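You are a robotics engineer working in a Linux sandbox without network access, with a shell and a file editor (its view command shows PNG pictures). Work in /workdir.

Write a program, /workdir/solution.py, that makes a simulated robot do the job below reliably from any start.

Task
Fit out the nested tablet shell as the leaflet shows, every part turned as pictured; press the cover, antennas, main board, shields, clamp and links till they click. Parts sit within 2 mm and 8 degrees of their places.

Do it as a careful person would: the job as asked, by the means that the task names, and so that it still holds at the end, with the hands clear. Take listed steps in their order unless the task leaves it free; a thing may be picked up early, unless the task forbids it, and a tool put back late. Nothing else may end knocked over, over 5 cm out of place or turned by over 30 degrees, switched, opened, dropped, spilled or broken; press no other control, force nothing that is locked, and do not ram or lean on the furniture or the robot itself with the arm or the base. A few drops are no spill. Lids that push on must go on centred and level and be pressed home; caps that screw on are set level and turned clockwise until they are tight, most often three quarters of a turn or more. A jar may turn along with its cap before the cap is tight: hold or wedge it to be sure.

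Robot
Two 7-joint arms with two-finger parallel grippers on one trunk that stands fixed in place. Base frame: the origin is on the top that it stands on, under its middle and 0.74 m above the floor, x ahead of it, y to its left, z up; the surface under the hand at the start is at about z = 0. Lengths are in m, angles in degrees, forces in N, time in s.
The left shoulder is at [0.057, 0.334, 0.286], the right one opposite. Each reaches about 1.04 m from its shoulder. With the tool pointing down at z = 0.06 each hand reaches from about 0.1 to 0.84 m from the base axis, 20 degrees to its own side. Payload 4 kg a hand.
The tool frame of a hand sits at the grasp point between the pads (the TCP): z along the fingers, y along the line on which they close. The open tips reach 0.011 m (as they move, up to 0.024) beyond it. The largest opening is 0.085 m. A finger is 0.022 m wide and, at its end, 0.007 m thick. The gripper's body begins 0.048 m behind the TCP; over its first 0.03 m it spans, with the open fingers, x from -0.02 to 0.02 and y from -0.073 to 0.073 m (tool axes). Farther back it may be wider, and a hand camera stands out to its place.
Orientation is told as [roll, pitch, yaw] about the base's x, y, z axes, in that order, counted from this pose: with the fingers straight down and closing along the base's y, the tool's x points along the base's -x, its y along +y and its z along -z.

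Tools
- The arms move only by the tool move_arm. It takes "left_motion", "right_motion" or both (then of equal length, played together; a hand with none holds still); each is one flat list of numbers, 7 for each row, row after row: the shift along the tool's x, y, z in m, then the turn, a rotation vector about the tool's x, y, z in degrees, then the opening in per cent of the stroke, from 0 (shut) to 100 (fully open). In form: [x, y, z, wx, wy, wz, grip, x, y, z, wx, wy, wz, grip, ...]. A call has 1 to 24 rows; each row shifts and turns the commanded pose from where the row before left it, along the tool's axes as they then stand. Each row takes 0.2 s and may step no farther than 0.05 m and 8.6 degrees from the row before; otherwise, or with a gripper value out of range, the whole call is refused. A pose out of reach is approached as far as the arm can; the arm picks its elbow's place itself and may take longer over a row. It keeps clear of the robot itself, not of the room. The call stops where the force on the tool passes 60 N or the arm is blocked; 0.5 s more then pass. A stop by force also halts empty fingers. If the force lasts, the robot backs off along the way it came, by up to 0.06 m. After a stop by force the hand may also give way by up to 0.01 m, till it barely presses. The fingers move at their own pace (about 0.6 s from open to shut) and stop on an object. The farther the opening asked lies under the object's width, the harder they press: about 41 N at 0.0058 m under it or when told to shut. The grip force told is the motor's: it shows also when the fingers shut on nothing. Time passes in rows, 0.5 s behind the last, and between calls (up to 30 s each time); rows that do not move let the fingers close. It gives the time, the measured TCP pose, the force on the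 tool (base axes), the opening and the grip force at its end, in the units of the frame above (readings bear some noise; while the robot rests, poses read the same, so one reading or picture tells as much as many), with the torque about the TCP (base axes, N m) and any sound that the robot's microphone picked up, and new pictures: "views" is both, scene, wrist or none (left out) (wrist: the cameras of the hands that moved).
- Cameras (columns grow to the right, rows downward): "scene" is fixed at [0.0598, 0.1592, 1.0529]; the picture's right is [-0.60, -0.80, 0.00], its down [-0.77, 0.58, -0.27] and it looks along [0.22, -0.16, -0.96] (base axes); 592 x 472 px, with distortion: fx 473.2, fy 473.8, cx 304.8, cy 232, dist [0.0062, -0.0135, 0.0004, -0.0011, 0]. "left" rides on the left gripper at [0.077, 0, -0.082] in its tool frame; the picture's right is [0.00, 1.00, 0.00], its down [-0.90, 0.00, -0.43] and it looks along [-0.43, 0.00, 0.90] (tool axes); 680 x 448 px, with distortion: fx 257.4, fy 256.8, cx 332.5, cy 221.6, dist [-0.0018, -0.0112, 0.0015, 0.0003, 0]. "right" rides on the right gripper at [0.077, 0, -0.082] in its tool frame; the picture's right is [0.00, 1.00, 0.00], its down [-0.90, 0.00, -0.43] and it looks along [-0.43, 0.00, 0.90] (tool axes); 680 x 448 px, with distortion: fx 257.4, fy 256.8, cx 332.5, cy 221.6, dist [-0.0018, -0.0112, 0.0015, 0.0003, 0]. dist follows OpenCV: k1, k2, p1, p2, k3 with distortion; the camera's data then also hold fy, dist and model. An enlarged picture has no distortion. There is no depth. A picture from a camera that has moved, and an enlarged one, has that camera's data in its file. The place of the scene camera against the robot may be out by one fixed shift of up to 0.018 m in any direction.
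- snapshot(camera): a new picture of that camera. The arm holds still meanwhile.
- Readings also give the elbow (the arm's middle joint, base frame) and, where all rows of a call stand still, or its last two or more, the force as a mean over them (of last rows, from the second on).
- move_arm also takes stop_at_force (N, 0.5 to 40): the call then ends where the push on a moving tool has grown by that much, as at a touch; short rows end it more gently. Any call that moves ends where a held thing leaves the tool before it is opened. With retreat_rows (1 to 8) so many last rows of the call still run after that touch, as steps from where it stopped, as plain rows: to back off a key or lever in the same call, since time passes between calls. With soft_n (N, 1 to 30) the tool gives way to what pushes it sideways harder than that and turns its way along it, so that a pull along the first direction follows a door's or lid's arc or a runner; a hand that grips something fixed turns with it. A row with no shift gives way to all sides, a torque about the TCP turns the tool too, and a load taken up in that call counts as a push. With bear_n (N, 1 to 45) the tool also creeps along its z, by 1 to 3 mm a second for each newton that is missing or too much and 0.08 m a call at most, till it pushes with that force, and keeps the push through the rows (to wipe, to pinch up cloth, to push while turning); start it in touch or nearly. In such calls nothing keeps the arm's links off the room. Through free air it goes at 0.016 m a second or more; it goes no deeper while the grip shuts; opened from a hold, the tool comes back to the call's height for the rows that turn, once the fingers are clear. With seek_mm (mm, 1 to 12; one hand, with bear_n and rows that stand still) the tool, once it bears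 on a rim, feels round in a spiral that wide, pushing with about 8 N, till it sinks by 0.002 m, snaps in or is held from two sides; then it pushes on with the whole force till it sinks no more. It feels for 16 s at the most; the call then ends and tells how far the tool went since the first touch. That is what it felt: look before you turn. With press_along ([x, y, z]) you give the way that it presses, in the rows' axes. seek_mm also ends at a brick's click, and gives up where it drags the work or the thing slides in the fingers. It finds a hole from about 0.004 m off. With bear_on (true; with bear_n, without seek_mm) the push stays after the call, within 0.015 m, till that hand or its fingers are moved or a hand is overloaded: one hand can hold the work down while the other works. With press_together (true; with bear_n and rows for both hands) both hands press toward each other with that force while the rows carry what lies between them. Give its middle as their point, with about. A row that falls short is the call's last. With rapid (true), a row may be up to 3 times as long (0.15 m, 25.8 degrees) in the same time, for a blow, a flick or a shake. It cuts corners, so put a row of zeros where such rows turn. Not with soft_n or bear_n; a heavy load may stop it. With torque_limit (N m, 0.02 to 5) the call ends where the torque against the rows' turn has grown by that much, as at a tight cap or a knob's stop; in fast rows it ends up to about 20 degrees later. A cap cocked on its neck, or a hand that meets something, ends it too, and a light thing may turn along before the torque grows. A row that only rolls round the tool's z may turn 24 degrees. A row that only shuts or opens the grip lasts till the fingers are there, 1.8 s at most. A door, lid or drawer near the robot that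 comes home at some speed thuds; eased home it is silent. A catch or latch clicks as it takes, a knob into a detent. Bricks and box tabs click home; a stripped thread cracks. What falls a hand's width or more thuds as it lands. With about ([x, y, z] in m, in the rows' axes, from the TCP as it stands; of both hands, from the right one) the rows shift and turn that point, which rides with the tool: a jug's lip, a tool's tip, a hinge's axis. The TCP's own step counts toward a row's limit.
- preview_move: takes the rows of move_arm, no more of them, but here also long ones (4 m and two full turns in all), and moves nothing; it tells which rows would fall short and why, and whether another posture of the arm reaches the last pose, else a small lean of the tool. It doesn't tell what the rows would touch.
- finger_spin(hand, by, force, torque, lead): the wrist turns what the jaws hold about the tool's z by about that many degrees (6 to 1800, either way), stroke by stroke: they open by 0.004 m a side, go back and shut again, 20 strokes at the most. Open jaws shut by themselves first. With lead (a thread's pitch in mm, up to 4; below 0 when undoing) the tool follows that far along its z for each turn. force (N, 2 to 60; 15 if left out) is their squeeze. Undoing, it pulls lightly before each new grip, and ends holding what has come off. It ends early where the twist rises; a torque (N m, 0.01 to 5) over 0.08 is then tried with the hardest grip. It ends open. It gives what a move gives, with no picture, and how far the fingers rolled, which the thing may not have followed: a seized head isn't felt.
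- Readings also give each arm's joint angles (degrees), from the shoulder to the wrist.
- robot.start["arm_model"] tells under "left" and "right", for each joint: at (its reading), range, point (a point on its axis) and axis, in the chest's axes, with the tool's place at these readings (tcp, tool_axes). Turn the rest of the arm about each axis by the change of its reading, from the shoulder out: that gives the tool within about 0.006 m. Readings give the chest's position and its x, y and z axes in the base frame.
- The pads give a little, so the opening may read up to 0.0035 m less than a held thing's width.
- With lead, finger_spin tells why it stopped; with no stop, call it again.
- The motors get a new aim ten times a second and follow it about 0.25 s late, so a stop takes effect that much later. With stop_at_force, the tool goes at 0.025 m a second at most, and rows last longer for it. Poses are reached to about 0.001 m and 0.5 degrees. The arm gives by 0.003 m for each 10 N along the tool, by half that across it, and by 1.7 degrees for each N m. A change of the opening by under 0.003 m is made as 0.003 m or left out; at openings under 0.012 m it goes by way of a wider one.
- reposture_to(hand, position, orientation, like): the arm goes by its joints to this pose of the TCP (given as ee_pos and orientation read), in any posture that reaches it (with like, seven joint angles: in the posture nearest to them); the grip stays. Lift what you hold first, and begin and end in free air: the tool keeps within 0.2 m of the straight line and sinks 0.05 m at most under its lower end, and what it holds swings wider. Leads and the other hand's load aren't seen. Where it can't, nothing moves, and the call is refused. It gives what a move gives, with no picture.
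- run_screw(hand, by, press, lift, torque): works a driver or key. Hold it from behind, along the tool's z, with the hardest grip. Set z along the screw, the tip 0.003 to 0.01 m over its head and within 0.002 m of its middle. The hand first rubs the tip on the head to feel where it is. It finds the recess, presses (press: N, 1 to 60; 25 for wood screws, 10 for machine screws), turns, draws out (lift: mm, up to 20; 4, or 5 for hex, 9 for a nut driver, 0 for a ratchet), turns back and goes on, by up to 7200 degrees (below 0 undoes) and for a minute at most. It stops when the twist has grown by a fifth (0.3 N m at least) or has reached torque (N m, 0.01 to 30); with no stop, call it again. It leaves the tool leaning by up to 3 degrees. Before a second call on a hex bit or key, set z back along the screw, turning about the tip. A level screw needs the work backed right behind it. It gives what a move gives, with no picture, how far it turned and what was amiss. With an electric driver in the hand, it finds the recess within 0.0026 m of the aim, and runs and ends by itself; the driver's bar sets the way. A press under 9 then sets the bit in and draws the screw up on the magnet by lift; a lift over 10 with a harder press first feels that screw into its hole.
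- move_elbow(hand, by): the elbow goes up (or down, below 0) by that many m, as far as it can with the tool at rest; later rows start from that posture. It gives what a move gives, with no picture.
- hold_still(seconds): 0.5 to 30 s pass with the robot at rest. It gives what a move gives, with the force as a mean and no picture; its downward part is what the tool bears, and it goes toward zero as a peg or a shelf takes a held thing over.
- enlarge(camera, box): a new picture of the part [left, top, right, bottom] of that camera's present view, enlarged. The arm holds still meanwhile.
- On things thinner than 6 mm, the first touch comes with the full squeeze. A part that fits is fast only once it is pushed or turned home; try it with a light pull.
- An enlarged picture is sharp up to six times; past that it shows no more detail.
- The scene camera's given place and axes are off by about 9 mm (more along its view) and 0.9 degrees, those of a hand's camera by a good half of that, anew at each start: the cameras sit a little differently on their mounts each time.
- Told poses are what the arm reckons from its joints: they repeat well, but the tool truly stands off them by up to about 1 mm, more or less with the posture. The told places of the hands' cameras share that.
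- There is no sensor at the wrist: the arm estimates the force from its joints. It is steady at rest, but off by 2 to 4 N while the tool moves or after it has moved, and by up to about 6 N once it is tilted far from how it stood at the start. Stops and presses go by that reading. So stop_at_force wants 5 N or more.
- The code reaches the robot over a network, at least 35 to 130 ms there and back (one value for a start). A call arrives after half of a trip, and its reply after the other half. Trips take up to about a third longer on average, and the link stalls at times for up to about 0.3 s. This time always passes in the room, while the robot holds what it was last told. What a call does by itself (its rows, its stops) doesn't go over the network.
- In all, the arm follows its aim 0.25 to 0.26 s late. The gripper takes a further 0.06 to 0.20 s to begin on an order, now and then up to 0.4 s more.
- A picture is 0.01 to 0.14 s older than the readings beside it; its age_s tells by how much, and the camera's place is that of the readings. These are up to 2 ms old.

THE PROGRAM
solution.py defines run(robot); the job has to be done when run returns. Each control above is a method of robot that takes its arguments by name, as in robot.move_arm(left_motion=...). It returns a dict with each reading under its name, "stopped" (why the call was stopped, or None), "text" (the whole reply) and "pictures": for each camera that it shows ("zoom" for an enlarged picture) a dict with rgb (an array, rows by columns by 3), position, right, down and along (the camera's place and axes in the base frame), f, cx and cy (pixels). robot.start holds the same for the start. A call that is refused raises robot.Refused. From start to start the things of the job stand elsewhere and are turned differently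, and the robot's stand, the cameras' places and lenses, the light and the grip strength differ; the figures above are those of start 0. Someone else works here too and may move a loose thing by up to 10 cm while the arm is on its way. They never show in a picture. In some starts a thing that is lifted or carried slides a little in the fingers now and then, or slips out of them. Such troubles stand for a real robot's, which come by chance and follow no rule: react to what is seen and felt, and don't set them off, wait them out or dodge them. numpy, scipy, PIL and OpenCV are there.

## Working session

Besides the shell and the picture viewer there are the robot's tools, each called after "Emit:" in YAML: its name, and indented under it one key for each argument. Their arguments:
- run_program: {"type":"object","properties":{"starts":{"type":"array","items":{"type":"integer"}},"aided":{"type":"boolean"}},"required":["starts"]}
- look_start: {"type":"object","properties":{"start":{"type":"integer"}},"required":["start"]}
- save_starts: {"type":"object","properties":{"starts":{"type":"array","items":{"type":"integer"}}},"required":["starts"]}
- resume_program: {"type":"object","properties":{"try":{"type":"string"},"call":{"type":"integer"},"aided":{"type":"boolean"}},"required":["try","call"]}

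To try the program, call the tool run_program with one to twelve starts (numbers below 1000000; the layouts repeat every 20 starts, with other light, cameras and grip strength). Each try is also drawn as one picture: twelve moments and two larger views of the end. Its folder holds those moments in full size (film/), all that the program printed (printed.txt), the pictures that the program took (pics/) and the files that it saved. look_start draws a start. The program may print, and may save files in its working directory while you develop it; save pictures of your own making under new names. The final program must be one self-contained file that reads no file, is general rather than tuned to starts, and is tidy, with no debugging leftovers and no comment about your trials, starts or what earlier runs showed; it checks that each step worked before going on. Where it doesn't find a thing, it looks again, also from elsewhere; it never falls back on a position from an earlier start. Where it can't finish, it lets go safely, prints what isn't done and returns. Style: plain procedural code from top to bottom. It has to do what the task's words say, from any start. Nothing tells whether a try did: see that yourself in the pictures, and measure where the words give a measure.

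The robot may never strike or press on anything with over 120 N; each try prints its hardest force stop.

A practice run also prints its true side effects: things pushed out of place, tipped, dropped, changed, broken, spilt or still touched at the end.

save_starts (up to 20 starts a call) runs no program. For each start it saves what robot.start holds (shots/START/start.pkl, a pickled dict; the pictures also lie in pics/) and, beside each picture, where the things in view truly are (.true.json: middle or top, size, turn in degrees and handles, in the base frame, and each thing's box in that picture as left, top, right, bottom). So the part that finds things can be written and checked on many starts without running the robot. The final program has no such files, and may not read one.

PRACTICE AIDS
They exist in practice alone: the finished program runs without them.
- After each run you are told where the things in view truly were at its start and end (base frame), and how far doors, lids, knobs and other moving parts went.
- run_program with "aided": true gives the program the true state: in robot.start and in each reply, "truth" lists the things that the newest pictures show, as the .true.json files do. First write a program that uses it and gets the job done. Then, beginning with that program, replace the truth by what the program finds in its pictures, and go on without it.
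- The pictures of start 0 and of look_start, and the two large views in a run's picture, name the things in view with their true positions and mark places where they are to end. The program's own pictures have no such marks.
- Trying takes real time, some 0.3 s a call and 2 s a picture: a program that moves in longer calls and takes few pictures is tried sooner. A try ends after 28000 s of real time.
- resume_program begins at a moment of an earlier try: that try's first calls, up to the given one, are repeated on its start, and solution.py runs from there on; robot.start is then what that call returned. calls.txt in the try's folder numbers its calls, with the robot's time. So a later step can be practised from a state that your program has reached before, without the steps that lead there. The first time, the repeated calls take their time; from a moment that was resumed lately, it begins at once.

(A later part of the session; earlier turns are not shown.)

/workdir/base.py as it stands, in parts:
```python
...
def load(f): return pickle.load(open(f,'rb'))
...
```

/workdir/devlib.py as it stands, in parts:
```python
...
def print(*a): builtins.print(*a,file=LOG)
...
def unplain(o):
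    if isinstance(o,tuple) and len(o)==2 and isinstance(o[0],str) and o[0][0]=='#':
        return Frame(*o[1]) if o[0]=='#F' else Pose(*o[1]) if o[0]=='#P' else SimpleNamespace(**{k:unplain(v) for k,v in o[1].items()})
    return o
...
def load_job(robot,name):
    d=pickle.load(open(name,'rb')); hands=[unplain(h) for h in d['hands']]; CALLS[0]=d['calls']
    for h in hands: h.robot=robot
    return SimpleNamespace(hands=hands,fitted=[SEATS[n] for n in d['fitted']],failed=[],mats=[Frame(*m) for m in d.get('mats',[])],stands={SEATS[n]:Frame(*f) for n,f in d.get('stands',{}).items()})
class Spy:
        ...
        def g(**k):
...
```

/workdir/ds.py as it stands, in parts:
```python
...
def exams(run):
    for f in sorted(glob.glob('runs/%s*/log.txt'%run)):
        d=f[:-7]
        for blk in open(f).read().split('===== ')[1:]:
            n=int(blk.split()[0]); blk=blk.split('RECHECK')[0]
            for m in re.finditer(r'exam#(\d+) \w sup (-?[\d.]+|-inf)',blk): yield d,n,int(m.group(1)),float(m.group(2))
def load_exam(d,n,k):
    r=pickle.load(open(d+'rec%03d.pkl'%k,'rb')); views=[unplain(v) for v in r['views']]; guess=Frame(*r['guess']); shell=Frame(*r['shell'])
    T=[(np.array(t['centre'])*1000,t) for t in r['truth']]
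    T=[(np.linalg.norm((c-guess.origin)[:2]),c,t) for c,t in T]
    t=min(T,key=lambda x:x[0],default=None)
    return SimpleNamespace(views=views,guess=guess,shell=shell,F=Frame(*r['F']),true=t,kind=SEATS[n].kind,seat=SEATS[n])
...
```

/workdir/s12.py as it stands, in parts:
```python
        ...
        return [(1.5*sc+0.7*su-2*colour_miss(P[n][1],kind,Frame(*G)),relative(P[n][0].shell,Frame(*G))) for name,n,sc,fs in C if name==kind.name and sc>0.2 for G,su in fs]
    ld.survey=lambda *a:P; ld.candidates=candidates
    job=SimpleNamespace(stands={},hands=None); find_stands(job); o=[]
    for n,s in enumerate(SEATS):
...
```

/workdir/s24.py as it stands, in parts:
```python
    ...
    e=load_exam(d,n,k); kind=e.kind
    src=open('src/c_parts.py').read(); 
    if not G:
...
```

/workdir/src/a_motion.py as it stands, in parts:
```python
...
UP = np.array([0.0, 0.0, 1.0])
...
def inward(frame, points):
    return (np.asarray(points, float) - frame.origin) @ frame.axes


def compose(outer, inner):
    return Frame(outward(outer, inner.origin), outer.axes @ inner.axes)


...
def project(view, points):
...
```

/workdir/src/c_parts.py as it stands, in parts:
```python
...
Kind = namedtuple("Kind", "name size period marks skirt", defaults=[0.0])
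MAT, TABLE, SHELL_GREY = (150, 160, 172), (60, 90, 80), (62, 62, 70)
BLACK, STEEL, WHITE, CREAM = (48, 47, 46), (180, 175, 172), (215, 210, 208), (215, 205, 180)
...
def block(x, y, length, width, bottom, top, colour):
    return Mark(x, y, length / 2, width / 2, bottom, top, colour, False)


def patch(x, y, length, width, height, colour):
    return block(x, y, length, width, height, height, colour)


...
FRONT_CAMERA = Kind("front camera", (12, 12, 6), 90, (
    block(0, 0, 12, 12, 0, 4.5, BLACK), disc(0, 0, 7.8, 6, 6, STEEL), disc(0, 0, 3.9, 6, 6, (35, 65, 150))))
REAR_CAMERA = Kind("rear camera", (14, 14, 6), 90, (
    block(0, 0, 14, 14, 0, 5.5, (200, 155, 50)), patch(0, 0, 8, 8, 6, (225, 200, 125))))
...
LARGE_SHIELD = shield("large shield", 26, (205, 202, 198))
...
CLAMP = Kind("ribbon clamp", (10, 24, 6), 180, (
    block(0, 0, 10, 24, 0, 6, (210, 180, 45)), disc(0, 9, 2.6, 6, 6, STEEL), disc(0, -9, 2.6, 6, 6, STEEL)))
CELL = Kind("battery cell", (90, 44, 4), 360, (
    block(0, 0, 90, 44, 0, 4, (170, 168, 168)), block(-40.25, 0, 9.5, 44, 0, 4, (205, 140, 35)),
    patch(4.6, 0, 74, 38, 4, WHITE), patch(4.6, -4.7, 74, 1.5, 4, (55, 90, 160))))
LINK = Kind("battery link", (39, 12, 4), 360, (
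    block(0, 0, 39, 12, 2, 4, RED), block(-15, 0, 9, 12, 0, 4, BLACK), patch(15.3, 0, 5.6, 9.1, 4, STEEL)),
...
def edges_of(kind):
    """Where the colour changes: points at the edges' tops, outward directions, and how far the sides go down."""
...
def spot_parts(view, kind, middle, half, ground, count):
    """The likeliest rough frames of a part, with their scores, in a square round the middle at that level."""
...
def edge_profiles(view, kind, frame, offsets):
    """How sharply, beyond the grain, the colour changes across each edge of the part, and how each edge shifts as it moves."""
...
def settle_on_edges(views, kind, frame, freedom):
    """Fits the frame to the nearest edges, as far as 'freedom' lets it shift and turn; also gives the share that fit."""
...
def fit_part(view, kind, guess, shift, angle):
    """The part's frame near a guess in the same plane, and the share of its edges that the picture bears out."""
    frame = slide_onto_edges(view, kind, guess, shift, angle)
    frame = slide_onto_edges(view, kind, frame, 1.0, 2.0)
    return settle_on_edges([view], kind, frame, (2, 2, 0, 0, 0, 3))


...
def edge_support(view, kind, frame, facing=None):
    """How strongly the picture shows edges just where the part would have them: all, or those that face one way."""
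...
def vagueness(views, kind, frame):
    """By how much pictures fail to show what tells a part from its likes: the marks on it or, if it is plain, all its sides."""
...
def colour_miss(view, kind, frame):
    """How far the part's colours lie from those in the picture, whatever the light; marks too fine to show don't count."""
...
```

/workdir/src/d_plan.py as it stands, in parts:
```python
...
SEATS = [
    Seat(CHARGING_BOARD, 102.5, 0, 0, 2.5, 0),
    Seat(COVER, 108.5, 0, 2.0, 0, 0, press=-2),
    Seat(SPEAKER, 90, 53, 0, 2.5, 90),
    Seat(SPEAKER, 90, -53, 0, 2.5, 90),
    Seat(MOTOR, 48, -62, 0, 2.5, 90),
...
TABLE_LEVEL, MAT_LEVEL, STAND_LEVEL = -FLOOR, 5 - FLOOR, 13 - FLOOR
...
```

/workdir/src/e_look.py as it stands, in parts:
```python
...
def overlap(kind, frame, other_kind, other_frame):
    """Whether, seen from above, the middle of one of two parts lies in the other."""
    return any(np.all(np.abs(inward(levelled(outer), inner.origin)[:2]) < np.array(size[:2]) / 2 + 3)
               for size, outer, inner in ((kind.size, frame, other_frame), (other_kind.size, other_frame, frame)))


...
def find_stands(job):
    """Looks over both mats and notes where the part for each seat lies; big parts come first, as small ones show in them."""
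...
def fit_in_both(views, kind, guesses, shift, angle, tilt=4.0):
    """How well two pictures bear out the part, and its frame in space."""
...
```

```bash
cd /workdir && cat devlib.py; cat lg2.sh sh.sh; cat s29.py; cat s30.py; cat ds.py
```

```text
import pickle,time,os,traceback,builtins
cv2.setNumThreads(1)
LOG=open('log.txt','w',buffering=1); JL=open('joints.txt','w',buffering=1)
def print(*a): builtins.print(*a,file=LOG)
np.set_printoptions(precision=2,suppress=True,linewidth=200)
KN={'kitted charging board':CHARGING_BOARD,'vibration motor':MOTOR,'headphone jack':JACK,'volume key block':KEYS,'rear camera':REAR_CAMERA,'front camera':FRONT_CAMERA,'battery cell':CELL,'speaker box':SPEAKER,'port cover':COVER,'ribbon clamp':CLAMP,'main board':MAIN_BOARD,'large shield':LARGE_SHIELD,'small shield':SMALL_SHIELD,'antenna':ANTENNA,'battery link':LINK}
def plain(o):
    if isinstance(o,Frame): return ('#F',tuple(o))
    if isinstance(o,Pose): return ('#P',tuple(o))
    if isinstance(o,SimpleNamespace): return ('#N',{k:plain(v) for k,v in vars(o).items() if k!='robot'})
    return o
def unplain(o):
    if isinstance(o,tuple) and len(o)==2 and isinstance(o[0],str) and o[0][0]=='#':
        return Frame(*o[1]) if o[0]=='#F' else Pose(*o[1]) if o[0]=='#P' else SimpleNamespace(**{k:unplain(v) for k,v in o[1].items()})
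    return o
CALLS=[0]; ROBOT=[None]; T0=time.time()
def save_job(job,name):
    pickle.dump(dict(calls=CALLS[0],hands=[plain(h) for h in job.hands],fitted=[SEATS.index(s) for s in job.fitted],
        mats=[tuple(m) for m in job.mats],stands={SEATS.index(s):tuple(f) for s,f in job.stands.items()}),open(name,'wb')); print('STATE',name,'after call',CALLS[0],'real %.0fs cpu %.0fs'%(time.time()-T0,time.process_time()))
def load_job(robot,name):
    d=pickle.load(open(name,'rb')); hands=[unplain(h) for h in d['hands']]; CALLS[0]=d['calls']
    for h in hands: h.robot=robot
    return SimpleNamespace(hands=hands,fitted=[SEATS[n] for n in d['fitted']],failed=[],mats=[Frame(*m) for m in d.get('mats',[])],stands={SEATS[n]:Frame(*f) for n,f in d.get('stands',{}).items()})
class Spy:
    def __init__(s,robot): s.r=robot; s.start=robot.start; s.Refused=robot.Refused; s.last=None; s.truth=None; ROBOT[0]=s; s.joints={}
    def __getattr__(s,n):
        f=getattr(s.r,n)
        def g(**k):
            CALLS[0]+=1
            try: r=f(**k)
            except s.Refused as e: print('   ## REFUSED',CALLS[0],n,e); raise
            if n in('reposture_to','move_elbow'): print('   elbow',n,k['hand'],s.joints.get(k['hand']),'->',r[k['hand']+'_joint angles'],'t=%.0f'%r['time'],r['stopped'] or '')
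            s.last=r
            s.joints.update({h:r[h+'_joint angles'] for h in ('left','right') if h+'_joint angles' in r})
            for h in ('left','right'):
                if n=='move_arm' and h+'_motion' in k: builtins.print(CALLS[0],h,*r[h+'_ee_pos'],*r[h+'_orientation'],*r[h+'_joint angles'],*r[h+'_elbow'],file=JL)
            if r.get('truth'): s.truth=r['truth']
            extra=[l for l in r['text'].split('\n') if not l.startswith(('left','right','time','chest','stops so far')) and l.strip()] if n in('move_arm','hold_still') else []
            if n=='preview_move' and 'fall short' in r['text']: extra=[r['text'][r['text'].find('(row'):][:70]]
            if extra or r.get('stopped'): print('   ##',CALLS[0],n,'t=%.0f'%r.get('time',0),extra)
            return r
        return g
def overlay(v,kind,F,col=(255,0,255)):
    im=v.image.copy()
    p,n,d=edges_of(kind); eye=inward(F,v.camera.origin)
    p=p-np.outer(d*(np.sum((eye-p)*n,-1)>0),UP)
    for q in project(v,outward(F,p)): cv2.circle(im,(int(round(q[0]*8)),int(round(q[1]*8))),8,col,-1,cv2.LINE_AA,3)
    return im
NF=[0]; KEEP=[]
def record(tag,kind,views,F,**more):
    n=NF[0]; NF[0]+=1
    truth=[t for t in ROBOT[0].truth or [] if t['name'] in KN and KN[t['name']].name==kind.name]
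    pickle.dump(dict(tag=tag,kind=kind.name,views=[plain(v) for v in views],F=tuple(F),truth=truth,**more),open('rec%03d.pkl'%n,'wb'))
    ims=[overlay(v,kind,F) for v in views]; ims=[cv2.resize(i,(i.shape[1]*400//i.shape[0],400)) for i in ims]
    cv2.imwrite('rec%03d.jpg'%n,np.hstack(ims)[...,::-1])
    return n,truth
_cv=close_view
def close_view(hand,points):
    KEEP.append(_cv(hand,points)); del KEEP[:-2]; return KEEP[-1]
_fib=fit_in_both; TRIED=[]
def fit_in_both(*a,**k):
    r=_fib(*a,**k)
    if not k: TRIED.append(r)
    return r
_rg=recognise
def recognise(views,kind,guess,shell,relief):
    del TRIED[:]; r=None
    try: r=_rg(views,kind,guess,shell,relief); return r
    finally:
        shape,F=r or (kind,max(TRIED,key=lambda t:t[0])[1]); s=max(TRIED,key=lambda t:t[0]-0.2*np.linalg.norm(t[1].origin-F.origin))[0]
        n,truth=record('exam',shape,views,F,guess=tuple(guess),shell=tuple(shell)); P=relative(shell,F)
        mid=outward(F,UP*shape.size[2]/2); t=min(truth,key=lambda t:np.linalg.norm(np.array(t['centre'])*1000-mid),default=None)
        print('   exam#%d %s sup %.2f/%d'%(n,min(JOB[0].hands,key=lambda h:h.parked).name[0],s,len(TRIED)),'NONE' if not r else '' if len(shape.marks)>1 else 'DOWN' if shape.size[0]>shape.size[2] else 'SIDE',P.origin[:2].round(1),'z %.1f yaw %.0f tilt %.1f'%(F.origin[2],yaw_of(P),tilt_of(F)),'moved %.1f'%np.linalg.norm((F.origin-guess.origin)[:2]),
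              *(['| true',(np.array(t['centre'])*1000-mid).round(1),'tilt',t['tilt']] if t else []))
_to=turn_over
def turn_over(hands,shape,place):
    print('  TURN'); r=_to(hands,shape,place); return r
_su=stand_up
def stand_up(hands,shape,place):
    r=_su(hands,shape,place); h=min(hands,key=lambda h:h.parked); v=view_of(h,shape,compose(h.shell,r),14)
    n,truth=record('stood',shape,[v],compose(h.shell,r)); print('   stood#%d'%n,[(inward(compose(h.shell,r),np.array(t['centre'])*1000).round(1),t['tilt']) for t in truth]); return r
_co=confirm
def confirm(hand,kind,frame):
    try: r=_co(hand,kind,frame); return r
    finally:
        F,s=fit_part(KEEP[-1],kind,frame,2.5,2.0); n,_=record('conf',kind,KEEP[-1:],F); print('   conf#%d sup %.2f'%(n,s),relative(frame,F).origin[:2])
_go=go
def go(hand,goal,step=35.0,**k):
    c=CALLS[0]; _go(hand,goal,step,**k)
    if k: print('   nudged %d'%(CALLS[0]-c),hand.tool.origin-goal.position,'F',hand.force)
_mv=move
def move(hand,goal,step=35.0,**o):
    r=_mv(hand,goal,step,**o)
    if step<=2: print('   push',hand.tool.origin-goal.position,'F',hand.force)
    return r
_so=set_opening
def set_opening(hand,o):
    r=_so(hand,o); print('   open %.1f gap %.1f sq %.1f'%(o,hand.gap,hand.squeeze),'F',hand.force,'t=%.1f'%r['time']); return r
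_fb=find_bosses
def find_bosses(view,shell,search):
    r=_fb(view,shell,search)
    if search<10: BOS[:]=list(r[0])
    return r
BOS=[]
_ss=sight_shell
def sight_shell(hand):
    S=_ss(hand); here=inward(hand.shell,hand.tool.origin)*[1,1,0]
    print('   shell',len(BOS),inward(hand.shell,outward(S,here))-here,'%.2f'%yaw_of(relative(hand.shell,S))); LASTSHELL[:]=[S]; return S
LASTSHELL=[]
_take=take
def take(hand,kind,frame,g):
    print('  carry',hand.name,'grip',g.yaw,g.lean,g.tips,'drop %.1f'%g.drop,'d %.0f'%np.linalg.norm(wrist_from_shoulder(hand,gripping(hand,frame,g))))
    return _take(hand,kind,frame,g)
DROPS={}; STEP=[0]
_sd=set_down
def set_down(hand,kind,goal,grip):
    if not any(np.allclose(goal.origin,frame_of(s).origin) and s.kind is kind for s in SEATS): print('  REST',goal.origin,'%.0f'%yaw_of(goal))
    if DROPS.get(STEP[0]):
        share=DROPS[STEP[0]].pop(0); end=unwound(hand,carrying(hand,kind,compose(hand.shell,goal),grip))
        frames=path(hand,hand.pose,end,18,7.5); k=int(share*len(frames)); tail=frames[max(k-8,0):k+3]
        if k>8: send(hand,frames[:k-8])
        rows=rows_along(hand.aim,tail,hand.opening); hand.opening=grip.width+3
        for n in range(min(k,8),len(tail)): rows[7*n+6]=100*hand.opening/STROKE
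        take_reading(hand,hand.robot.move_arm(**{hand.name+'_motion':rows},views='none'))
        hand.aim,hand.pose=hand.tool,unwound(hand,pose_of(hand.tool)); hand.squeeze=0
        raise Trouble('DEV DROP at %.2f'%share)
    return _sd(hand,kind,goal,grip)
_ch=check_hold
def check_hold(hand,kind,grip):
    F=held_frame(hand,grip)
    try: r=_ch(hand,kind,grip)
    finally: n,_=record('hold',kind,KEEP[-1:],held_frame(hand,grip),grip=tuple(grip))
    v=KEEP[-1]; al=turn('z',grip.yaw)[:,0]; s,d=max((edge_support(v,kind,held_frame(hand,grip._replace(tips=grip.tips+al*x))),x) for x in np.arange(-5,5.1,0.25))
    print('  SLID' if abs(d)>1.3 or s<0.45 else '   hold',n,d,'sup0 %.2f sup %.2f'%(edge_support(v,kind,held_frame(hand,grip)),s),'gap %.1f'%hand.gap); return r
_is=in_seat
def in_seat(hand,seat,place):
    del LASTSHELL[:]; r=_is(hand,seat,place); frame=compose(hand.shell,place)
    if LASTSHELL: e=relative(frame_of(seat),relative(LASTSHELL[0],frame)); print('  INSEAT' if r else '  OFFSEAT',e.origin,'%.1f'%yaw_of(e),'tilt %.1f'%tilt_of(e))
    return r
_pr=press
def press(hands,seat):
    r=_pr(hands,seat); print('  HOME' if r else '  NOT HOME'); return r
def show_truth(robot,kind,shell):
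    for t in robot.truth or []:
        if KN.get(t['name']) is kind: print('   TRUTH',t['name'],inward(shell,np.array(t['centre'])*1000)[:2],t['yaw'],'tilt',t['tilt'],t['foot_top_z'])
_fo=fit_one; UPTO=[19]
FLIP=set(); RE=[False]; NORE=[False]
def fit_one(job,seat,place):
    n=SEATS.index(seat); JOB[:]=[job]
    if RE[0]: print('  RECHECK',n)
    else:
        save_job(job,'j%02d.pkl'%n); STEP[0]=n
        if n>=UPTO[0]: raise Trouble('dev stop')
        print('=====',n,seat.kind.name)
    try:
        if n in FLIP and not RE[0]:
            job.relief,job.failed,job.attempts=bench_relief(job,seat),[],Counter()
            hand,_,place=look_at(job,seat,place); shape=postures(seat.kind)[1]; ts=turning_seat(job,shape)
            if seat.kind.size[0]>seat.kind.size[1]: place=nudged(place,[0,0,seat.kind.skirt*0,0,0,90])
            carry=choose_carry(job,ts,place); carry=carry._replace(start=carry.start)
            start=compose(carry.hand.shell,carry.start); set_down(carry.hand,shape,carry.goal,take(carry.hand,shape,start,carry.grip))
            place=turn_over(job.hands,shape,carry.goal); print('  PREFLIPPED')
        return _fo(job,seat,place) or NORE[0]
    except Trouble as e:
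        if not GO_ON: raise
        print('  GAVE UP',e); job.fitted.append(seat); return True
    finally: show_truth(ROBOT[0],seat.kind,job.hands[0].shell)
_re=recheck
def recheck(job):
    RE[0]=True
    try: _re(job)
    finally: RE[0]=False
_dr=drag
def drag(hands,kind,frame,goal,relief):
    print('  DRAG',(goal.origin-frame.origin)[:2].round(0),'%.0f'%wrap(yaw_of(goal)-yaw_of(frame),kind.period or 1)); _dr(hands,kind,frame,goal,relief)
_ho=hover
def hover(hands,point,yaw):
    h,t=_ho(hands,point,yaw); print('   hover',h.name,'lean',t.lean); return h,t
JOB=[]; GO_ON=False
_run=run
def dev_run(robot,state=None,upto=19,drop=0.0,tries=8,go_on=False,skip=(),norecheck=False,flip=()):
    global TRIES,GO_ON
    robot=Spy(robot); UPTO[0]=upto; TRIES=tries; GO_ON=go_on; NORE[0]=norecheck; FLIP.update(flip)
    rng=np.random.default_rng(int(abs(sum(robot.start['left_ee_pos']))*1e4)+upto)
    for n in range(19):
        if rng.random()<drop and n not in skip: DROPS[n]=[rng.uniform(0.05,0.98)]
    try:
        if state:
            job=load_job(robot,'/workdir/runs/'+state)
            if not job.stands: find_stands(job)
            for seat in SEATS[len(job.fitted):]:
                try:
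                    if not fit_one(job,seat,job.stands.get(seat)) or seat is SEATS[-1]: recheck(job)
                except Trouble as e: print('Stopped',e); break
        else: _run(robot)
        if JOB and len(JOB[0].fitted)==19:
            for h,v,_,_ in overlook(JOB[0].hands,0,0,125,0)[:1]: cv2.imwrite('end.jpg',close_view(h,outward(h.shell,corners(125,80))).image[...,::-1])
        print('END real %.0fs'%(time.time()-T0))
    except Exception: print('CRASH',traceback.format_exc())
_ov=overlook; NO=[0]
def overlook(hands,x,y,half,yaw):
    r=_ov(hands,x,y,half,yaw)
    if r:
        pickle.dump(dict(pics=[(plain(h),plain(v),m,hf) for h,v,m,hf in r],truth=ROBOT[0].truth,step=STEP[0]),open('over%02d.pkl'%NO[0],'wb'))
        print('   over#%d'%NO[0],r[0][0].name,'at %.0f %.0f'%(x,y),'z %.0f'%r[0][0].pose.position[2]); NO[0]+=1
    return r
_ac=adjust_camera
def adjust_camera(hand,sightings):
    m=_ac(hand,sightings); print('   calib',hand.name,len(sightings),len(sightings[-1][1]),'yaw %.0f z %.0f miss %.3f'%(hand.pose.yaw,hand.pose.position[2],m),hand.shell.origin[:2],'%.2f'%yaw_of(hand.shell)); return m
_cf=can_follow
def can_follow(hand,poses):
    r=_cf(hand,poses)
    if not r and all(within_reach(hand,p) for p in poses):
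        f=lambda p:'(%s yaw %.0f lean %.0f d %.0f az %.0f)'%(p.position.round(),unwound(hand,p).yaw,p.lean,np.linalg.norm(wrist_from_shoulder(hand,p)),bearing(hand,p))
        print('   CANNOT',hand.name,'J',ROBOT[0].joints.get(hand.name),'->',f(poses[0]),'..',f(poses[-1]))
    return r
#!/bin/bash
python3 lg.py "$@" | sed 's/ [0-9]*:[lr]\(-\?[0-9]\+\)\?\b//g; s/DEV DROP at /D/g; s/GAVE UP could not be fitted/GAVEUP/g; s/what looks like is something else/else/g; s/do not get down beside /notdown/g; s/did not close on /noclose/g; s/the \(left\|right\) hand did not get through (something holds it back)/heldback/g; s/the \(left\|right\) hand did not get through (stopped in[^>]*/stopped/g; s/\.\]/]/g; s/\. / /g; s/held thing left the tool/SLIP/g' | tr -s ' \n' | grep -v '^ *$' | grep -v '^ *[0-9]*: [lr][-0-9]* <D0.[0-9]*> [lr][-0-9]* ok *$' | cut -c1-${W:-230}
#!/bin/bash
# sh.sh RUN_START STEP [maxlines]: log of one step
awk -v n=$2 '/^=====/{on=($2==n)} on' runs/$1*/log.txt | grep -v "stops so far: 1'\]\|^STATE\|TRUTH" | sed 's/; the commanded pose is now the measured one//; s/  */ /g' | cut -c1-${4:-150} | head -${3:-30}
# supports and vagueness of true / false fits
from ds import *
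import collections
cv2.setNumThreads(1)
C=collections.defaultdict(list)
for run in ('033','034'):
  for d,n,k,s in exams(run):
    if s<0.7: continue
    e=load_exam(d,n,k); kind=e.kind
    if e.true and (e.true[2]['tilt']>50 and e.true[0]<14): continue
    s2,F=fit_in_both(e.views,kind,[e.F,e.F],2.0,3.0)
    cl=max(edge_support(v,kind._replace(marks=kind.marks[1:]),F) for v in e.views)
    C[kind.name].append((s2,s,cl,d[5:8]+d[-4:-1]+'#%d'%k,np.linalg.norm(F.origin-e.F.origin)))
for k,L in C.items():
    print('%-14s'%k,len(L),'sup',' '.join('%.2f(%.2f %s)'%(x[0],x[1],x[3]) for x in sorted(L)[:3]),'| clar',' '.join('%.2f(%s)'%(x[2],x[3]) for x in sorted(L,key=lambda x:x[2])[:3]))
e=load_exam('runs/037_start119/',1,5); s,F=fit_in_both(e.views,COVER,[e.F,e.F],0.3,1); print('bare floor',s,vagueness(e.views,COVER,e.F))
H=collections.defaultdict(list)
for f in glob.glob('runs/03[34]*/rec*.pkl'):
    r=pickle.load(open(f,'rb'))
    if r['tag']=='exam': continue
    v=unplain(r['views'][0]); kind=KINDS[r['kind']]; F=Frame(*r['F'])
    if r['tag']=='conf': H['conf',kind.name].append(fit_part(v,kind,F,2.5,2.0)[1])
    else:
        al=turn('z',r['grip'][0])[:,0]; H['hold',kind.name].append(max(edge_support(v,kind,nudged(F,[*al*x,0,0,0])) for x in np.arange(-5,5.1,0.25)))
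for t in ('conf','hold'): print(t,' '.join('%s %s'%(k[1][:6],np.sort(v)[:2].round(2)) for k,v in H.items() if k[0]==t))
from ds import *
ims=[]
for d,k in (('runs/033_start86/',63),('runs/033_start92/',72),('runs/034_start108/',102)):
    e=load_exam(d,15,k); s,F=fit_in_both(e.views,CELL,[e.F,e.F],2.0,3.0); row=[]
    for v in e.views:
        off=np.linspace(-1.5,1.5,61); st,_=edge_profiles(v,CELL,F,off); im=v.image.copy()
        p,n,dd=edges_of(CELL); eye=inward(F,v.camera.origin); p=p-np.outer(dd*(np.sum((eye-p)*n,-1)>0),UP)
        pk=(st>=maximum_filter1d(st,3,axis=1))&(st>0.04); w=pk*st/(st+0.15)*np.exp(-0.5*(off/0.25)**2); ok=(w.max(1)>0)&(np.abs(off[w.argmax(1)])<0.26)
        if len(ok)==len(p):
            for q,o in zip(project(v,outward(F,p)),ok): cv2.circle(im,(int(q[0]*8),int(q[1]*8)),12,(0,200,0) if o else (255,0,0),-1,cv2.LINE_AA,3)
        row.append(im[:448,:680] if im.shape[:2]>=(448,680) else cv2.resize(im,(680,448)))
    ims.append(np.hstack([cv2.resize(r,(680,448)) for r in row]))
cv2.imwrite('v/t.png',np.vstack(ims)[...,::-1])
# labelled exam records of a run
from ld import *
import re
KN={'kitted charging board':CHARGING_BOARD,'vibration motor':MOTOR,'headphone jack':JACK,'volume key block':KEYS,'rear camera':REAR_CAMERA,'front camera':FRONT_CAMERA,'battery cell':CELL,'speaker box':SPEAKER,'port cover':COVER,'ribbon clamp':CLAMP,'main board':MAIN_BOARD,'large shield':LARGE_SHIELD,'small shield':SMALL_SHIELD,'antenna':ANTENNA,'battery link':LINK}
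def exams(run):
    for f in sorted(glob.glob('runs/%s*/log.txt'%run)):
        d=f[:-7]
        for blk in open(f).read().split('===== ')[1:]:
            n=int(blk.split()[0]); blk=blk.split('RECHECK')[0]
            for m in re.finditer(r'exam#(\d+) \w sup (-?[\d.]+|-inf)',blk): yield d,n,int(m.group(1)),float(m.group(2))
def load_exam(d,n,k):
    r=pickle.load(open(d+'rec%03d.pkl'%k,'rb')); views=[unplain(v) for v in r['views']]; guess=Frame(*r['guess']); shell=Frame(*r['shell'])
    T=[(np.array(t['centre'])*1000,t) for t in r['truth']]
    T=[(np.linalg.norm((c-guess.origin)[:2]),c,t) for c,t in T]
    t=min(T,key=lambda x:x[0],default=None)
    return SimpleNamespace(views=views,guess=guess,shell=shell,F=Frame(*r['F']),true=t,kind=SEATS[n].kind,seat=SEATS[n])
@lru_cache(maxsize=4)
def state(d,n):
    job=load_job(d[5:]+'j%02d.pkl'%n); return job,bench_relief(job,SEATS[n])
```

```bash
cd /workdir && cat ld.py && cat > s31.py <<'E'
# per-edge offsets of the cell model
from ds import *
import collections
cv2.setNumThreads(1)
kind=CELL
P,N,D=edges_of(kind)
R=collections.defaultdict(list)
for run in ('033',):
  for d,n,k,s in exams(run):
    if s<0.7 or SEATS[n].kind is not kind: continue
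    e=load_exam(d,n,k)
    s2,F=fit_in_both(e.views,kind,[e.F,e.F],2.0,3.0)
    for v in e.views:
        G,_=settle_on_edges([v],kind,F,(2,2,0,0,0,3))
        off=np.linspace(-1.5,1.5,61); st,_=edge_profiles(v,kind,G,off)
        if len(st)!=len(P): continue
        eye=inward(G,v.camera.origin); shows=np.sum((eye-P)*N,-1)>0
        pk=(st>=maximum_filter1d(st,3,axis=1))&(st>0.04); w=pk*st/(st+0.15)*np.exp(-0.5*(off/0.6)**2)
        for p,nn,dd,sh,ww,ss in zip(P,N,D,shows,w,st):
            key=(tuple(nn[:2]),round(float(p@nn),1),bool(sh and dd>0),'stand' if abs(F.origin[2]-13)<0.1 or np.abs(inward(e.shell,F.origin)[0])>130 else 'shell')
            R[key].append((off[ww.argmax()] if ww.max()>0 else np.nan,ss[ww.argmax()] if ww.max()>0 else 0))
for k in sorted(R,key=lambda k:(k[3],k[0],k[1])):
    a=np.array(R[k]); print(k,len(a),'none %.2f'%np.isnan(a[:,0]).mean(),'off',np.nanpercentile(a[:,0],[25,50,75]).round(2),'str %.2f'%np.median(a[:,1]))
E
time python3 s31.py
```

```text
import glob,pickle,sys,time
for f in sorted(glob.glob('src/*.py')): exec(open(f).read())
np.set_printoptions(precision=2,suppress=True,linewidth=200)
KINDS={s.kind.name:s.kind for s in SEATS}
def unplain(o):
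    if isinstance(o,tuple) and len(o)==2 and isinstance(o[0],str) and o[0][0]=='#':
        return Frame(*o[1]) if o[0]=='#F' else Pose(*o[1]) if o[0]=='#P' else SimpleNamespace(**{k:unplain(v) for k,v in o[1].items()})
    return o
def fits(run): return [(n,unplain(v),g,F,s) for n,v,g,F,s in pickle.load(open(glob.glob('runs/%s*/fits.pkl'%run)[0],'rb'))]
def overlay(v,kind,F,col=(255,0,255)):
    im=v.image.copy()
    p,n,d=edges_of(kind); eye=inward(F,v.camera.origin)
    p=p-np.outer(d*(np.sum((eye-p)*n,-1)>0),UP)
    for q in project(v,outward(F,p)): cv2.circle(im,(int(round(q[0]*8)),int(round(q[1]*8))),8,col,-1,cv2.LINE_AA,3)
    return im
def load_job(name):
    d=pickle.load(open('runs/'+name,'rb')); hands=[unplain(h) for h in d['hands']]
    return SimpleNamespace(hands=hands,fitted=[SEATS[n] for n in d['fitted']],failed=[],mats=[Frame(*m) for m in d.get('mats',[])],stands={SEATS[n]:Frame(*f) for n,f in d.get('stands',{}).items()})
((np.float64(-1.0), np.float64(0.0)), 32.4, False, 'shell') 832 none 0.17 off [0.1  0.15 0.25] str 0.16
((np.float64(-1.0), np.float64(0.0)), 45.0, False, 'shell') 988 none 0.00 off [-0.15 -0.05  0.  ] str 0.94
((np.float64(0.0), np.float64(-1.0)), 5.5, False, 'shell') 1664 none 0.00 off [-0.15 -0.1   0.  ] str 1.06
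((np.float64(0.0), np.float64(-1.0)), 19.0, False, 'shell') 1664 none 0.21 off [0.15 0.2  0.3 ] str 0.13
((np.float64(0.0), np.float64(-1.0)), 22.0, False, 'shell') 1960 none 0.00 off [-0.2  -0.1  -0.05] str 1.27
((np.float64(0.0), np.float64(-1.0)), 22.0, True, 'shell') 120 none 0.00 off [-0.05 -0.05  0.  ] str 0.60
((np.float64(0.0), np.float64(1.0)), -4.0, False, 'shell') 1664 none 0.00 off [-0.1   0.    0.05] str 1.05
((np.float64(0.0), np.float64(1.0)), 19.0, False, 'shell') 1664 none 0.16 off [0.   0.   0.05] str 0.31
((np.float64(0.0), np.float64(1.0)), 22.0, False, 'shell') 1160 none 0.00 off [-0.2  -0.15 -0.1 ] str 1.32
((np.float64(0.0), np.float64(1.0)), 22.0, True, 'shell') 920 none 0.00 off [-0.25 -0.15  0.35] str 0.49
((np.float64(1.0), np.float64(0.0)), -35.5, False, 'shell') 988 none 0.00 off [0.05 0.1  0.15] str 0.69
((np.float64(1.0), np.float64(0.0)), 41.6, False, 'shell') 832 none 0.00 off [0.   0.05 0.1 ] str 0.36
((np.float64(1.0), np.float64(0.0)), 45.0, False, 'shell') 988 none 0.00 off [-0.2  -0.1  -0.05] str 1.16
((np.float64(-1.0), np.float64(0.0)), 32.4, False, 'stand') 768 none 0.10 off [0.1  0.15 0.25] str 0.16
((np.float64(-1.0), np.float64(0.0)), 45.0, False, 'stand') 874 none 0.00 off [-0.45 -0.25 -0.1 ] str 0.50
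((np.float64(-1.0), np.float64(0.0)), 45.0, True, 'stand') 38 none 0.00 off [-0.15 -0.1  -0.1 ] str 0.35
((np.float64(0.0), np.float64(-1.0)), 5.5, False, 'stand') 1536 none 0.00 off [-0.15 -0.1  -0.05] str 1.08
((np.float64(0.0), np.float64(-1.0)), 19.0, False, 'stand') 1536 none 0.06 off [0.15 0.2  0.25] str 0.28
((np.float64(0.0), np.float64(-1.0)), 22.0, False, 'stand') 1760 none 0.00 off [-0.35 -0.2  -0.15] str 0.38
((np.float64(0.0), np.float64(-1.0)), 22.0, True, 'stand') 160 none 0.00 off [-0.05 -0.02  0.  ] str 0.34
((np.float64(0.0), np.float64(1.0)), -4.0, False, 'stand') 1536 none 0.00 off [-0.05  0.    0.05] str 1.08
((np.float64(0.0), np.float64(1.0)), 19.0, False, 'stand') 1536 none 0.06 off [0.   0.05 0.1 ] str 0.35
((np.float64(0.0), np.float64(1.0)), 22.0, False, 'stand') 1200 none 0.00 off [-0.35 -0.2  -0.15] str 0.53
((np.float64(0.0), np.float64(1.0)), 22.0, True, 'stand') 720 none 0.00 off [-0.1  -0.1  -0.05] str 0.75
((np.float64(1.0), np.float64(0.0)), -35.5, False, 'stand') 912 none 0.00 off [-0.05  0.    0.1 ] str 0.78
((np.float64(1.0), np.float64(0.0)), 41.6, False, 'stand') 768 none 0.02 off [0.   0.05 0.1 ] str 0.38
((np.float64(1.0), np.float64(0.0)), 45.0, False, 'stand') 893 none 0.01 off [-0.5 -0.2 -0.1] str 0.38
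((np.float64(1.0), np.float64(0.0)), 45.0, True, 'stand') 19 none 0.00 off [-0.1  -0.05  0.  ] str 0.60
real	0m7.978s
user	0m7.949s
sys	0m0.151s
```

```bash
cd /workdir && python3 - <<'E'
s=open('src/c_parts.py').read()
old=s[s.index('CELL = Kind('):s.index('LINK = Kind(')]
new='''CELL = Kind("battery cell", (90, 44, 4), 360, (
    block(0, 0, 89.6, 43.6, 0, 4, (170, 168, 168)), block(-40.1, 0, 9.4, 43.6, 0, 4, (205, 140, 35)),
    patch(4.55, 0, 74.2, 38.3, 4, WHITE), patch(4.55, -4.7, 74.2, 1.45, 4, (55, 90, 160))))
'''
open('src/c_parts.py','w').write(s.replace(old,new))
E
cat > s32.py <<'E'
# per-edge offsets of all models
from ds import *
import collections
cv2.setNumThreads(1)
R=collections.defaultdict(list); S=collections.defaultdict(list)
for run in ('033',):
  for d,n,k,s in exams(run):
    if s<0.7: continue
    e=load_exam(d,n,k); kind=e.kind; P,N,D=edges_of(kind)
    s2,F=fit_in_both(e.views,kind,[e.F,e.F],2.0,3.0)
    S[kind.name].append((s2,max(edge_support(v,kind._replace(marks=kind.marks[1:]),F) for v in e.views),vagueness(e.views,kind,F)))
    for v in e.views:
        G,_=settle_on_edges([v],kind,F,(2,2,0,0,0,3))
        off=np.linspace(-1.5,1.5,61); st,_=edge_profiles(v,kind,G,off)
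        if len(st)!=len(P): continue
        eye=inward(G,v.camera.origin); shows=np.sum((eye-P)*N,-1)>0
        pk=(st>=maximum_filter1d(st,3,axis=1))&(st>0.04); w=pk*st/(st+0.15)*np.exp(-0.5*(off/0.6)**2)
        for p,nn,dd,sh,ww,ss in zip(P,N,D,shows,w,st):
            if abs(nn[:2]).max()<0.999: continue
            key=(kind.name,'+x' if nn[0]>.5 else '-x' if nn[0]<-.5 else '+y' if nn[1]>.5 else '-y',round(float(p@nn),1),round(float(p[2]),1))
            R[key].append((off[ww.argmax()] if ww.max()>0 else np.nan,ss[ww.argmax()] if ww.max()>0 else 0))
for name,L in S.items():
    a=np.array(L); print('%-15s'%name,len(a),'sup',np.percentile(a[:,0],[0,10,50]).round(2),'clar',np.percentile(a[:,1],[0,10,50]).round(2),'vague max %.2f'%a[:,2].max())
    out=[]
    for k in sorted(k for k in R if k[0]==name):
        a=np.array(R[k]); m=np.nanmedian(a[:,0])
        if len(a)>100 and (abs(m)>=0.15 or np.isnan(a[:,0]).mean()>0.3): out.append('%s@%.1f:%+.2f%s'%(k[1],k[2],m,'(none %.1f)'%np.isnan(a[:,0]).mean() if np.isnan(a[:,0]).mean()>0.3 else ''))
    print('     ',' '.join(out))
E
time python3 s32.py
```

```text
charging board  24 sup [0.84 0.93 0.97] clar [0.89 0.89 0.91] vague max 0.00
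      -x@-1.9:-0.20
port cover      24 sup [0.76 0.85 0.96] clar [0.42 0.67 0.77] vague max 0.00
      
speaker         63 sup [0.5  0.96 0.99] clar [0.35 0.89 0.93] vague max 0.27
      
motor           24 sup [0.85 0.92 0.96] clar [0.73 0.84 0.9 ] vague max 0.00
      
headphone jack  29 sup [0.91 0.93 0.96] clar [0.74 0.83 0.86] vague max 0.00
      -y@5.7:+0.25
volume keys     25 sup [0.81 0.88 0.94] clar [0.67 0.68 0.78] vague max 0.00
      +x@11.3:+0.20 -x@11.3:+0.15
front camera    26 sup [0.95 0.96 0.99] clar [0.8  0.89 0.92] vague max 0.00
      
rear camera     26 sup [0.94 0.96 1.  ] clar [0.76 0.82 0.85] vague max 0.00
      
antenna         58 sup [0.94 0.98 1.  ] clar [0.78 0.84 0.88] vague max 0.00
      
main board      29 sup [0.89 0.91 0.94] clar [0.82 0.89 0.92] vague max 0.00
      +y@-28.9:-0.40 +y@-15.3:+0.15 +y@34.6:+0.20 -x@14.7:+0.15 -y@37.1:+0.15
large shield    24 sup [0.93 0.96 0.99] clar [0.86 0.89 0.93] vague max 0.00
      
small shield    24 sup [0.97 0.98 1.  ] clar [0.7  0.8  0.89] vague max 0.00
      
ribbon clamp    25 sup [0.87 0.89 0.99] clar [0.73 0.79 0.83] vague max 0.00
      
battery cell    50 sup [0.78 0.86 0.91] clar [0.62 0.69 0.74] vague max 0.00
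      
battery link    49 sup [0.9  0.98 1.  ] clar [0.74 0.8  0.83] vague max 0.00
      
real	0m51.261s
user	0m50.613s
sys	0m0.529s
```

```bash
cd /workdir && cat s1.py; cat > s33.py <<'E'
# offline find_stands on recorded surveys, against the first exam of each step / truth
from ds import *
cv2.setNumThreads(1)
for d in sys.argv[1:]:
    pics=[];truth={}
    for i in range(8):
        try: r=pickle.load(open(d+'/over%02d.pkl'%i,'rb'))
        except FileNotFoundError: continue
        if r['step']!=0: continue
        pics+=[(unplain(h),unplain(v),m,hf) for h,v,m,hf in r['pics']]
    old=load_job(d[5:]+'/j00.pkl')
    job=SimpleNamespace(hands=old.hands,stands={},mats=[])
    survey=lambda *a:pics
    sc={}
    _c=globals().get('_c') or candidates
    def candidates(kind,p,g):
        r=_c(kind,p,g); sc[kind]=r; return r
    t=time.time(); find_stands(job)
    bad=[];low=[]
    for s in SEATS:
        if s not in job.stands: bad.append(s.kind.name+' MISSING'); continue
        f=job.stands[s]
        dist=min([np.linalg.norm((f.origin-o.origin)[:2]) for s2,o in old.stands.items() if s2.kind is s.kind] or [99])
        if dist>2: bad.append('%s %.0f'%(s.kind.name,dist))
        mine=max(x for x,g in sc[s.kind] if np.linalg.norm(g.origin-f.origin)<1)
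        false=max([x for x,g in sc[s.kind] if not any(overlap(s.kind,g,s2.kind,o) for s2,o in job.stands.items() if s2.kind is s.kind or np.prod(s2.kind.size[:2])>4*np.prod(s.kind.size[:2]))] or [0])
        low.append((mine-max(false,0.5),s.kind.name,mine,false))
    print(d,len(pics),'%.0fs'%(time.time()-t),bad,' '.join('%s %.2f/%.2f'%x[1:] for x in sorted(set(low))[:3]),flush=True)
E
ls -d runs/033* runs/034* | tr '\n' ' '
(python3 s33.py $(ls -d runs/033_start*) > /tmp/a.txt 2>&1 &  python3 s33.py $(ls -d runs/034_start*) > /tmp/b.txt 2>&1; wait; cat /tmp/a.txt /tmp/b.txt)
```

```text
from ld import *
KN={'kitted charging board':CHARGING_BOARD,'vibration motor':MOTOR,'headphone jack':JACK,'volume key block':KEYS,'rear camera':REAR_CAMERA,'front camera':FRONT_CAMERA,'battery cell':CELL,'speaker box':SPEAKER,'port cover':COVER,'ribbon clamp':CLAMP,'main board':MAIN_BOARD,'large shield':LARGE_SHIELD,'small shield':SMALL_SHIELD,'antenna':ANTENNA,'battery link':LINK}
if __name__=='__main__':
  for d in sorted(glob.glob('runs/%s*'%sys.argv[1])):
    j=pickle.load(open(d+'/j00.pkl','rb')); h=unplain(j['hands'][0])
    T=[t for f in sorted(glob.glob(d+'/over0[01].pkl')) for t in pickle.load(open(f,'rb'))['truth']]
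    o=[]
    for n,s in enumerate(SEATS):
        if n not in j['stands']: o.append('%d:NONE'%n); continue
        F=compose(h.shell,Frame(*j['stands'][n]))
        e=min([np.linalg.norm(np.array(t['centre'][:2])*1000-F.origin[:2]) for t in T if KN.get(t['name']) is s.kind],default=-1)
        o.append('%d:%.0f'%(n,e)+('(%.0f,%.0f)'%tuple(j['stands'][n][0][:2]) if e>6 or e<0 else ''))
    print(d,' '.join(o))
runs/033_start81 runs/033_start82 runs/033_start83 runs/033_start84 runs/033_start85 runs/033_start86 runs/033_start88 runs/033_start90 runs/033_start91 runs/033_start92 runs/033_start97 runs/033_start99 runs/034_start101 runs/034_start103 runs/034_start104 runs/034_start108 runs/034_start110 runs/034_start112 runs/034_start117 runs/034_start119 Traceback (most recent call last):
  File "/workdir/s33.py", line 18, in <module>
    t=time.time(); find_stands(job)
                   ~~~~~~~~~~~^^^^^
  File "<string>", line 61, in find_stands
  File "<string>", line 28, in survey
  File "<string>", line 18, in overlook
  File "<string>", line 340, in take_turn
  File "<string>", line 322, in park
  File "<string>", line 264, in move
  File "<string>", line 243, in send
AttributeError: 'types.SimpleNamespace' object has no attribute 'robot'
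Traceback (most recent call last):
  File "/workdir/s33.py", line 18, in <module>
    t=time.time(); find_stands(job)
                   ~~~~~~~~~~~^^^^^
  File "<string>", line 61, in find_stands
  File "<string>", line 28, in survey
  File "<string>", line 18, in overlook
  File "<string>", line 340, in take_turn
  File "<string>", line 322, in park
  File "<string>", line 264, in move
  File "<string>", line 243, in send
AttributeError: 'types.SimpleNamespace' object has no attribute 'robot'
```

```bash
cd /workdir && python3 - <<'E'
s=open('s33.py').read()
s=s.replace("from ds import *\n","from ds import *\nimport ld\n").replace("    survey=lambda *a:pics\n","    ld.survey=lambda *a:pics\n").replace("    t=time.time(); find_stands","    ld.candidates=candidates\n    t=time.time(); find_stands")
open('s33.py','w').write(s)
E
(python3 s33.py $(ls -d runs/033_start* | head -10) > /tmp/a.txt 2>&1 &  python3 s33.py $(ls -d runs/033_start* | tail -2) $(ls -d runs/034_start*) > /tmp/b.txt 2>&1; wait; cat /tmp/a.txt /tmp/b.txt)
```

```text
Still running in the background as job /tmp/bash_jobs.1000/daa706707df5 (pid 11424).
```

```bash
cd /workdir && cat /tmp/a.txt /tmp/b.txt; top -bn1 | head -12
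```

```text
runs/033_start81 8 119s [] front camera 0.58/-0.10 antenna 1.03/-1.78 speaker 1.21/0.07
runs/033_start82 8 115s [] front camera 1.19/-0.09 port cover 1.47/0.70 headphone jack 1.31/-0.22
runs/033_start83 8 118s [] front camera 0.69/-0.28 speaker 1.06/-0.15 speaker 1.15/-0.15
runs/033_start84 8 125s ['rear camera MISSING'] front camera 0.76/-0.10 antenna 1.04/-1.36 antenna 1.16/-1.36
runs/033_start85 8 123s [] charging board 1.20/-0.15 front camera 1.21/-0.01 port cover 1.35/0.43
runs/033_start86 8 127s ['battery cell 3'] front camera 1.22/-0.09 volume keys 1.69/0.93 port cover 1.37/0.58
runs/033_start88 8 124s [] antenna 0.85/-1.63 front camera 0.86/-0.38 antenna 0.99/-1.63
runs/033_start90 8 125s [] antenna 0.91/-1.24 speaker 1.18/0.05 antenna 1.25/-1.24
runs/033_start97 8 118s [] front camera 0.95/0.07 port cover 1.55/1.01 antenna 1.33/-1.69
runs/033_start99 8 114s ['large shield 3'] large shield 0.65/0.00 front camera 0.72/-0.15 ribbon clamp 0.90/-0.37
runs/034_start101 8 118s ['front camera MISSING'] ribbon clamp 0.72/-0.72 speaker 1.07/0.18 speaker 1.14/0.18
runs/034_start103 8 125s [] front camera 0.87/-0.18 speaker 1.20/-0.07 speaker 1.21/-0.07
runs/034_start104 8 123s ['rear camera MISSING'] front camera 0.98/0.05 antenna 1.13/0.00 antenna 1.18/0.00
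runs/034_start108 8 126s [] front camera 1.08/-0.34 speaker 1.09/0.14 antenna 1.18/-1.39
runs/034_start110 8 123s [] rear camera 1.18/-0.28 large shield 1.25/0.02 speaker 1.27/0.41
runs/034_start112 8 124s ['front camera MISSING'] headphone jack 1.25/-0.09 speaker 1.29/0.09 speaker 1.34/0.09
top - 02:25:04 up 17:06,  0 users,  load average: 2.00, 1.97, 1.44
Tasks: 85 total, 3 running, 82 sleep, 0 d-sleep, 0 stopped, 0 zombie
%Cpu(s):100.0 us,  0.0 sy,  0.0 ni,  0.0 id,  0.0 wa,  0.0 hi,  0.0 si,  0.0 st 
MiB Mem :   3984.7 total,   2967.9 free,    581.5 used,    712.5 buff/cache     
MiB Swap:      0.0 total,      0.0 free,      0.0 used.   3403.2 avail Mem 

  PID USER      PR  NI    VIRT    RES    SHR S  %CPU  %MEM     TIME+ COMMAND
11428 agent     20   0  535328 140564  55944 R  94.2   3.4  16:25.18 python3.13
11436 agent     20   0  551448 156860  56124 R  94.2   3.8  16:26.34 python3.13
    1 root      10 -10   66612  14464  10044 S   5.0   0.4   5:13.59 process_a+
    2 root      20   0       0      0      0 S   0.0   0.0   0:00.02 kthreadd
    3 root      20   0       0      0      0 S   0.0   0.0   0:00.00 pool_work+
```

```bash
cd /workdir && kill -- -$(cat /tmp/bash_jobs.1000/daa706707df5/pid); cat > s34.py <<'E'
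from ds import *
cv2.setNumThreads(1)
ims=[]
for d,kind in (('runs/033_start84',REAR_CAMERA),('runs/034_start104',REAR_CAMERA),('runs/034_start101',FRONT_CAMERA),('runs/034_start112',FRONT_CAMERA),('runs/033_start81',FRONT_CAMERA),('runs/033_start99',LARGE_SHIELD),('runs/034_start101',CLAMP),('runs/033_start99',FRONT_CAMERA)):
    old=load_job(d[5:]+'/j00.pkl'); seat=[s for s in SEATS if s.kind is kind][0]
    st=old.stands.get(seat); print(d,kind.name,st and st.origin)
    if not st: continue
    for i in range(8):
        r=pickle.load(open(d+'/over%02d.pkl'%i,'rb')); h,v,m,hf=r['pics'][0]; h,v=unplain(h),unplain(v)
        G=compose(h.shell,st)
        if np.abs(G.origin-m)[:2].max()>hf+20: continue
        sp=[(s,f) for s,f in spot_parts(v,kind,m+UP*(STAND_LEVEL-kind.skirt),hf+20,MAT,3) if np.linalg.norm((f.origin-G.origin)[:2])<8]
        for s,f in sp[:1]:
            F,su=fit_part(v,kind,f,2.0,7.0)
            print('   ',i,'score %.2f sup %.2f col %.2f vag %.2f px %.2f'%(s,su,colour_miss(v,kind,F),vagueness([v],kind,F),np.linalg.norm(F.origin-v.camera.origin)/v.focal[0]))
            c=project(v,F.origin[None])[0]; ims.append(cv2.resize(cv2.getRectSubPix(v.image,(70,70),tuple(c)),(210,210),interpolation=cv2.INTER_CUBIC))
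        if not sp: print('   ',i,'no spot')
cv2.imwrite('v/t.png',np.hstack(ims[:10])[...,::-1])
E
python3 s34.py
```

```text
runs/033_start84 rear camera None
runs/034_start104 rear camera None
runs/034_start101 front camera None
runs/034_start112 front camera None
runs/033_start81 front camera [-347.09  -88.52   -0.5 ]
    1 score 0.56 sup 0.52 col 0.31 vag 0.00 px 0.67
runs/033_start99 large shield [-348.09   15.1    -2.5 ]
    2 score 0.70 sup 0.38 col 0.08 vag 0.25 px 0.67
runs/034_start101 ribbon clamp [-390.7   -41.99   -0.5 ]
    1 score 0.78 sup 0.19 col 0.29 vag 0.09 px 0.64
    2 score 0.70 sup 0.82 col 0.45 vag 0.00 px 0.62
runs/033_start99 front camera [-334.43 -151.94   -0.5 ]
    0 score 0.42 sup 0.84 col 0.38 vag 0.00 px 0.64
    1 score 0.58 sup 0.66 col 0.30 vag 0.00 px 0.70
```

```bash
cd /workdir && ./sh.sh 033_start84 8 12; ./sh.sh 034_start104 8 10; ./sh.sh 034_start101 7 10; ./sh.sh 034_start112 7 10; grep over runs/033_start84/log.txt | head -8
```

```text
===== 8 rear camera
 over#9 left at -400 -110 z 190
 over#10 left at -400 80 z 190
 over#11 right at -200 -110 z 213
 over#12 right at -200 80 z 190
 over#13 right at 0 -110 z 190
 over#14 right at 0 80 z 190
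 over#15 right at 200 -110 z 190
 over#16 right at 200 80 z 190
 over#17 left at 400 -110 z 213
 over#18 left at 400 80 z 190
 exam#32 l sup 1.00/1 [-268.9 -82. ] z 12.8 yaw 172 tilt 0.5 moved 2.5 | true [0.6 0.1 0.2] tilt 0
===== 8 rear camera
 over#77 left at -400 -110 z 190
 over#78 left at -400 80 z 190
 over#79 right at -200 -110 z 213
 over#80 right at -200 80 z 190
 over#81 right at 0 -110 z 190
 over#82 right at 0 80 z 190
 over#83 right at 200 -110 z 190
 over#84 right at 200 80 z 190
 over#85 left at 400 -110 z 213
===== 7 front camera
 over#49 left at -400 -110 z 230
 over#50 left at -400 80 z 190
 over#51 right at -200 -110 z 213
 over#52 right at -200 80 z 190
 over#53 right at 0 -110 z 190
 over#54 right at 0 80 z 190
 over#55 left at 200 -110 z 190
 over#56 left at 200 80 z 190
 over#57 left at 400 -110 z 213
===== 7 front camera
 over#64 left at -400 -110 z 230
 over#65 left at -400 80 z 190
 over#66 right at -200 -110 z 190
 over#67 right at -200 80 z 190
 over#68 right at 0 -110 z 190
 over#69 right at 0 80 z 190
 over#70 left at 200 -110 z 190
 over#71 left at 200 80 z 190
 over#72 left at 400 -110 z 230
   over#0 right at -225 -110 z 190
   over#1 left at -400 -110 z 190
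   over#2 left at -400 70 z 190
   over#3 left at -225 70 z 190
   over#4 left at 225 -110 z 190
   over#5 left at 400 -110 z 190
   over#6 left at 400 70 z 190
   over#7 left at 225 70 z 190
```

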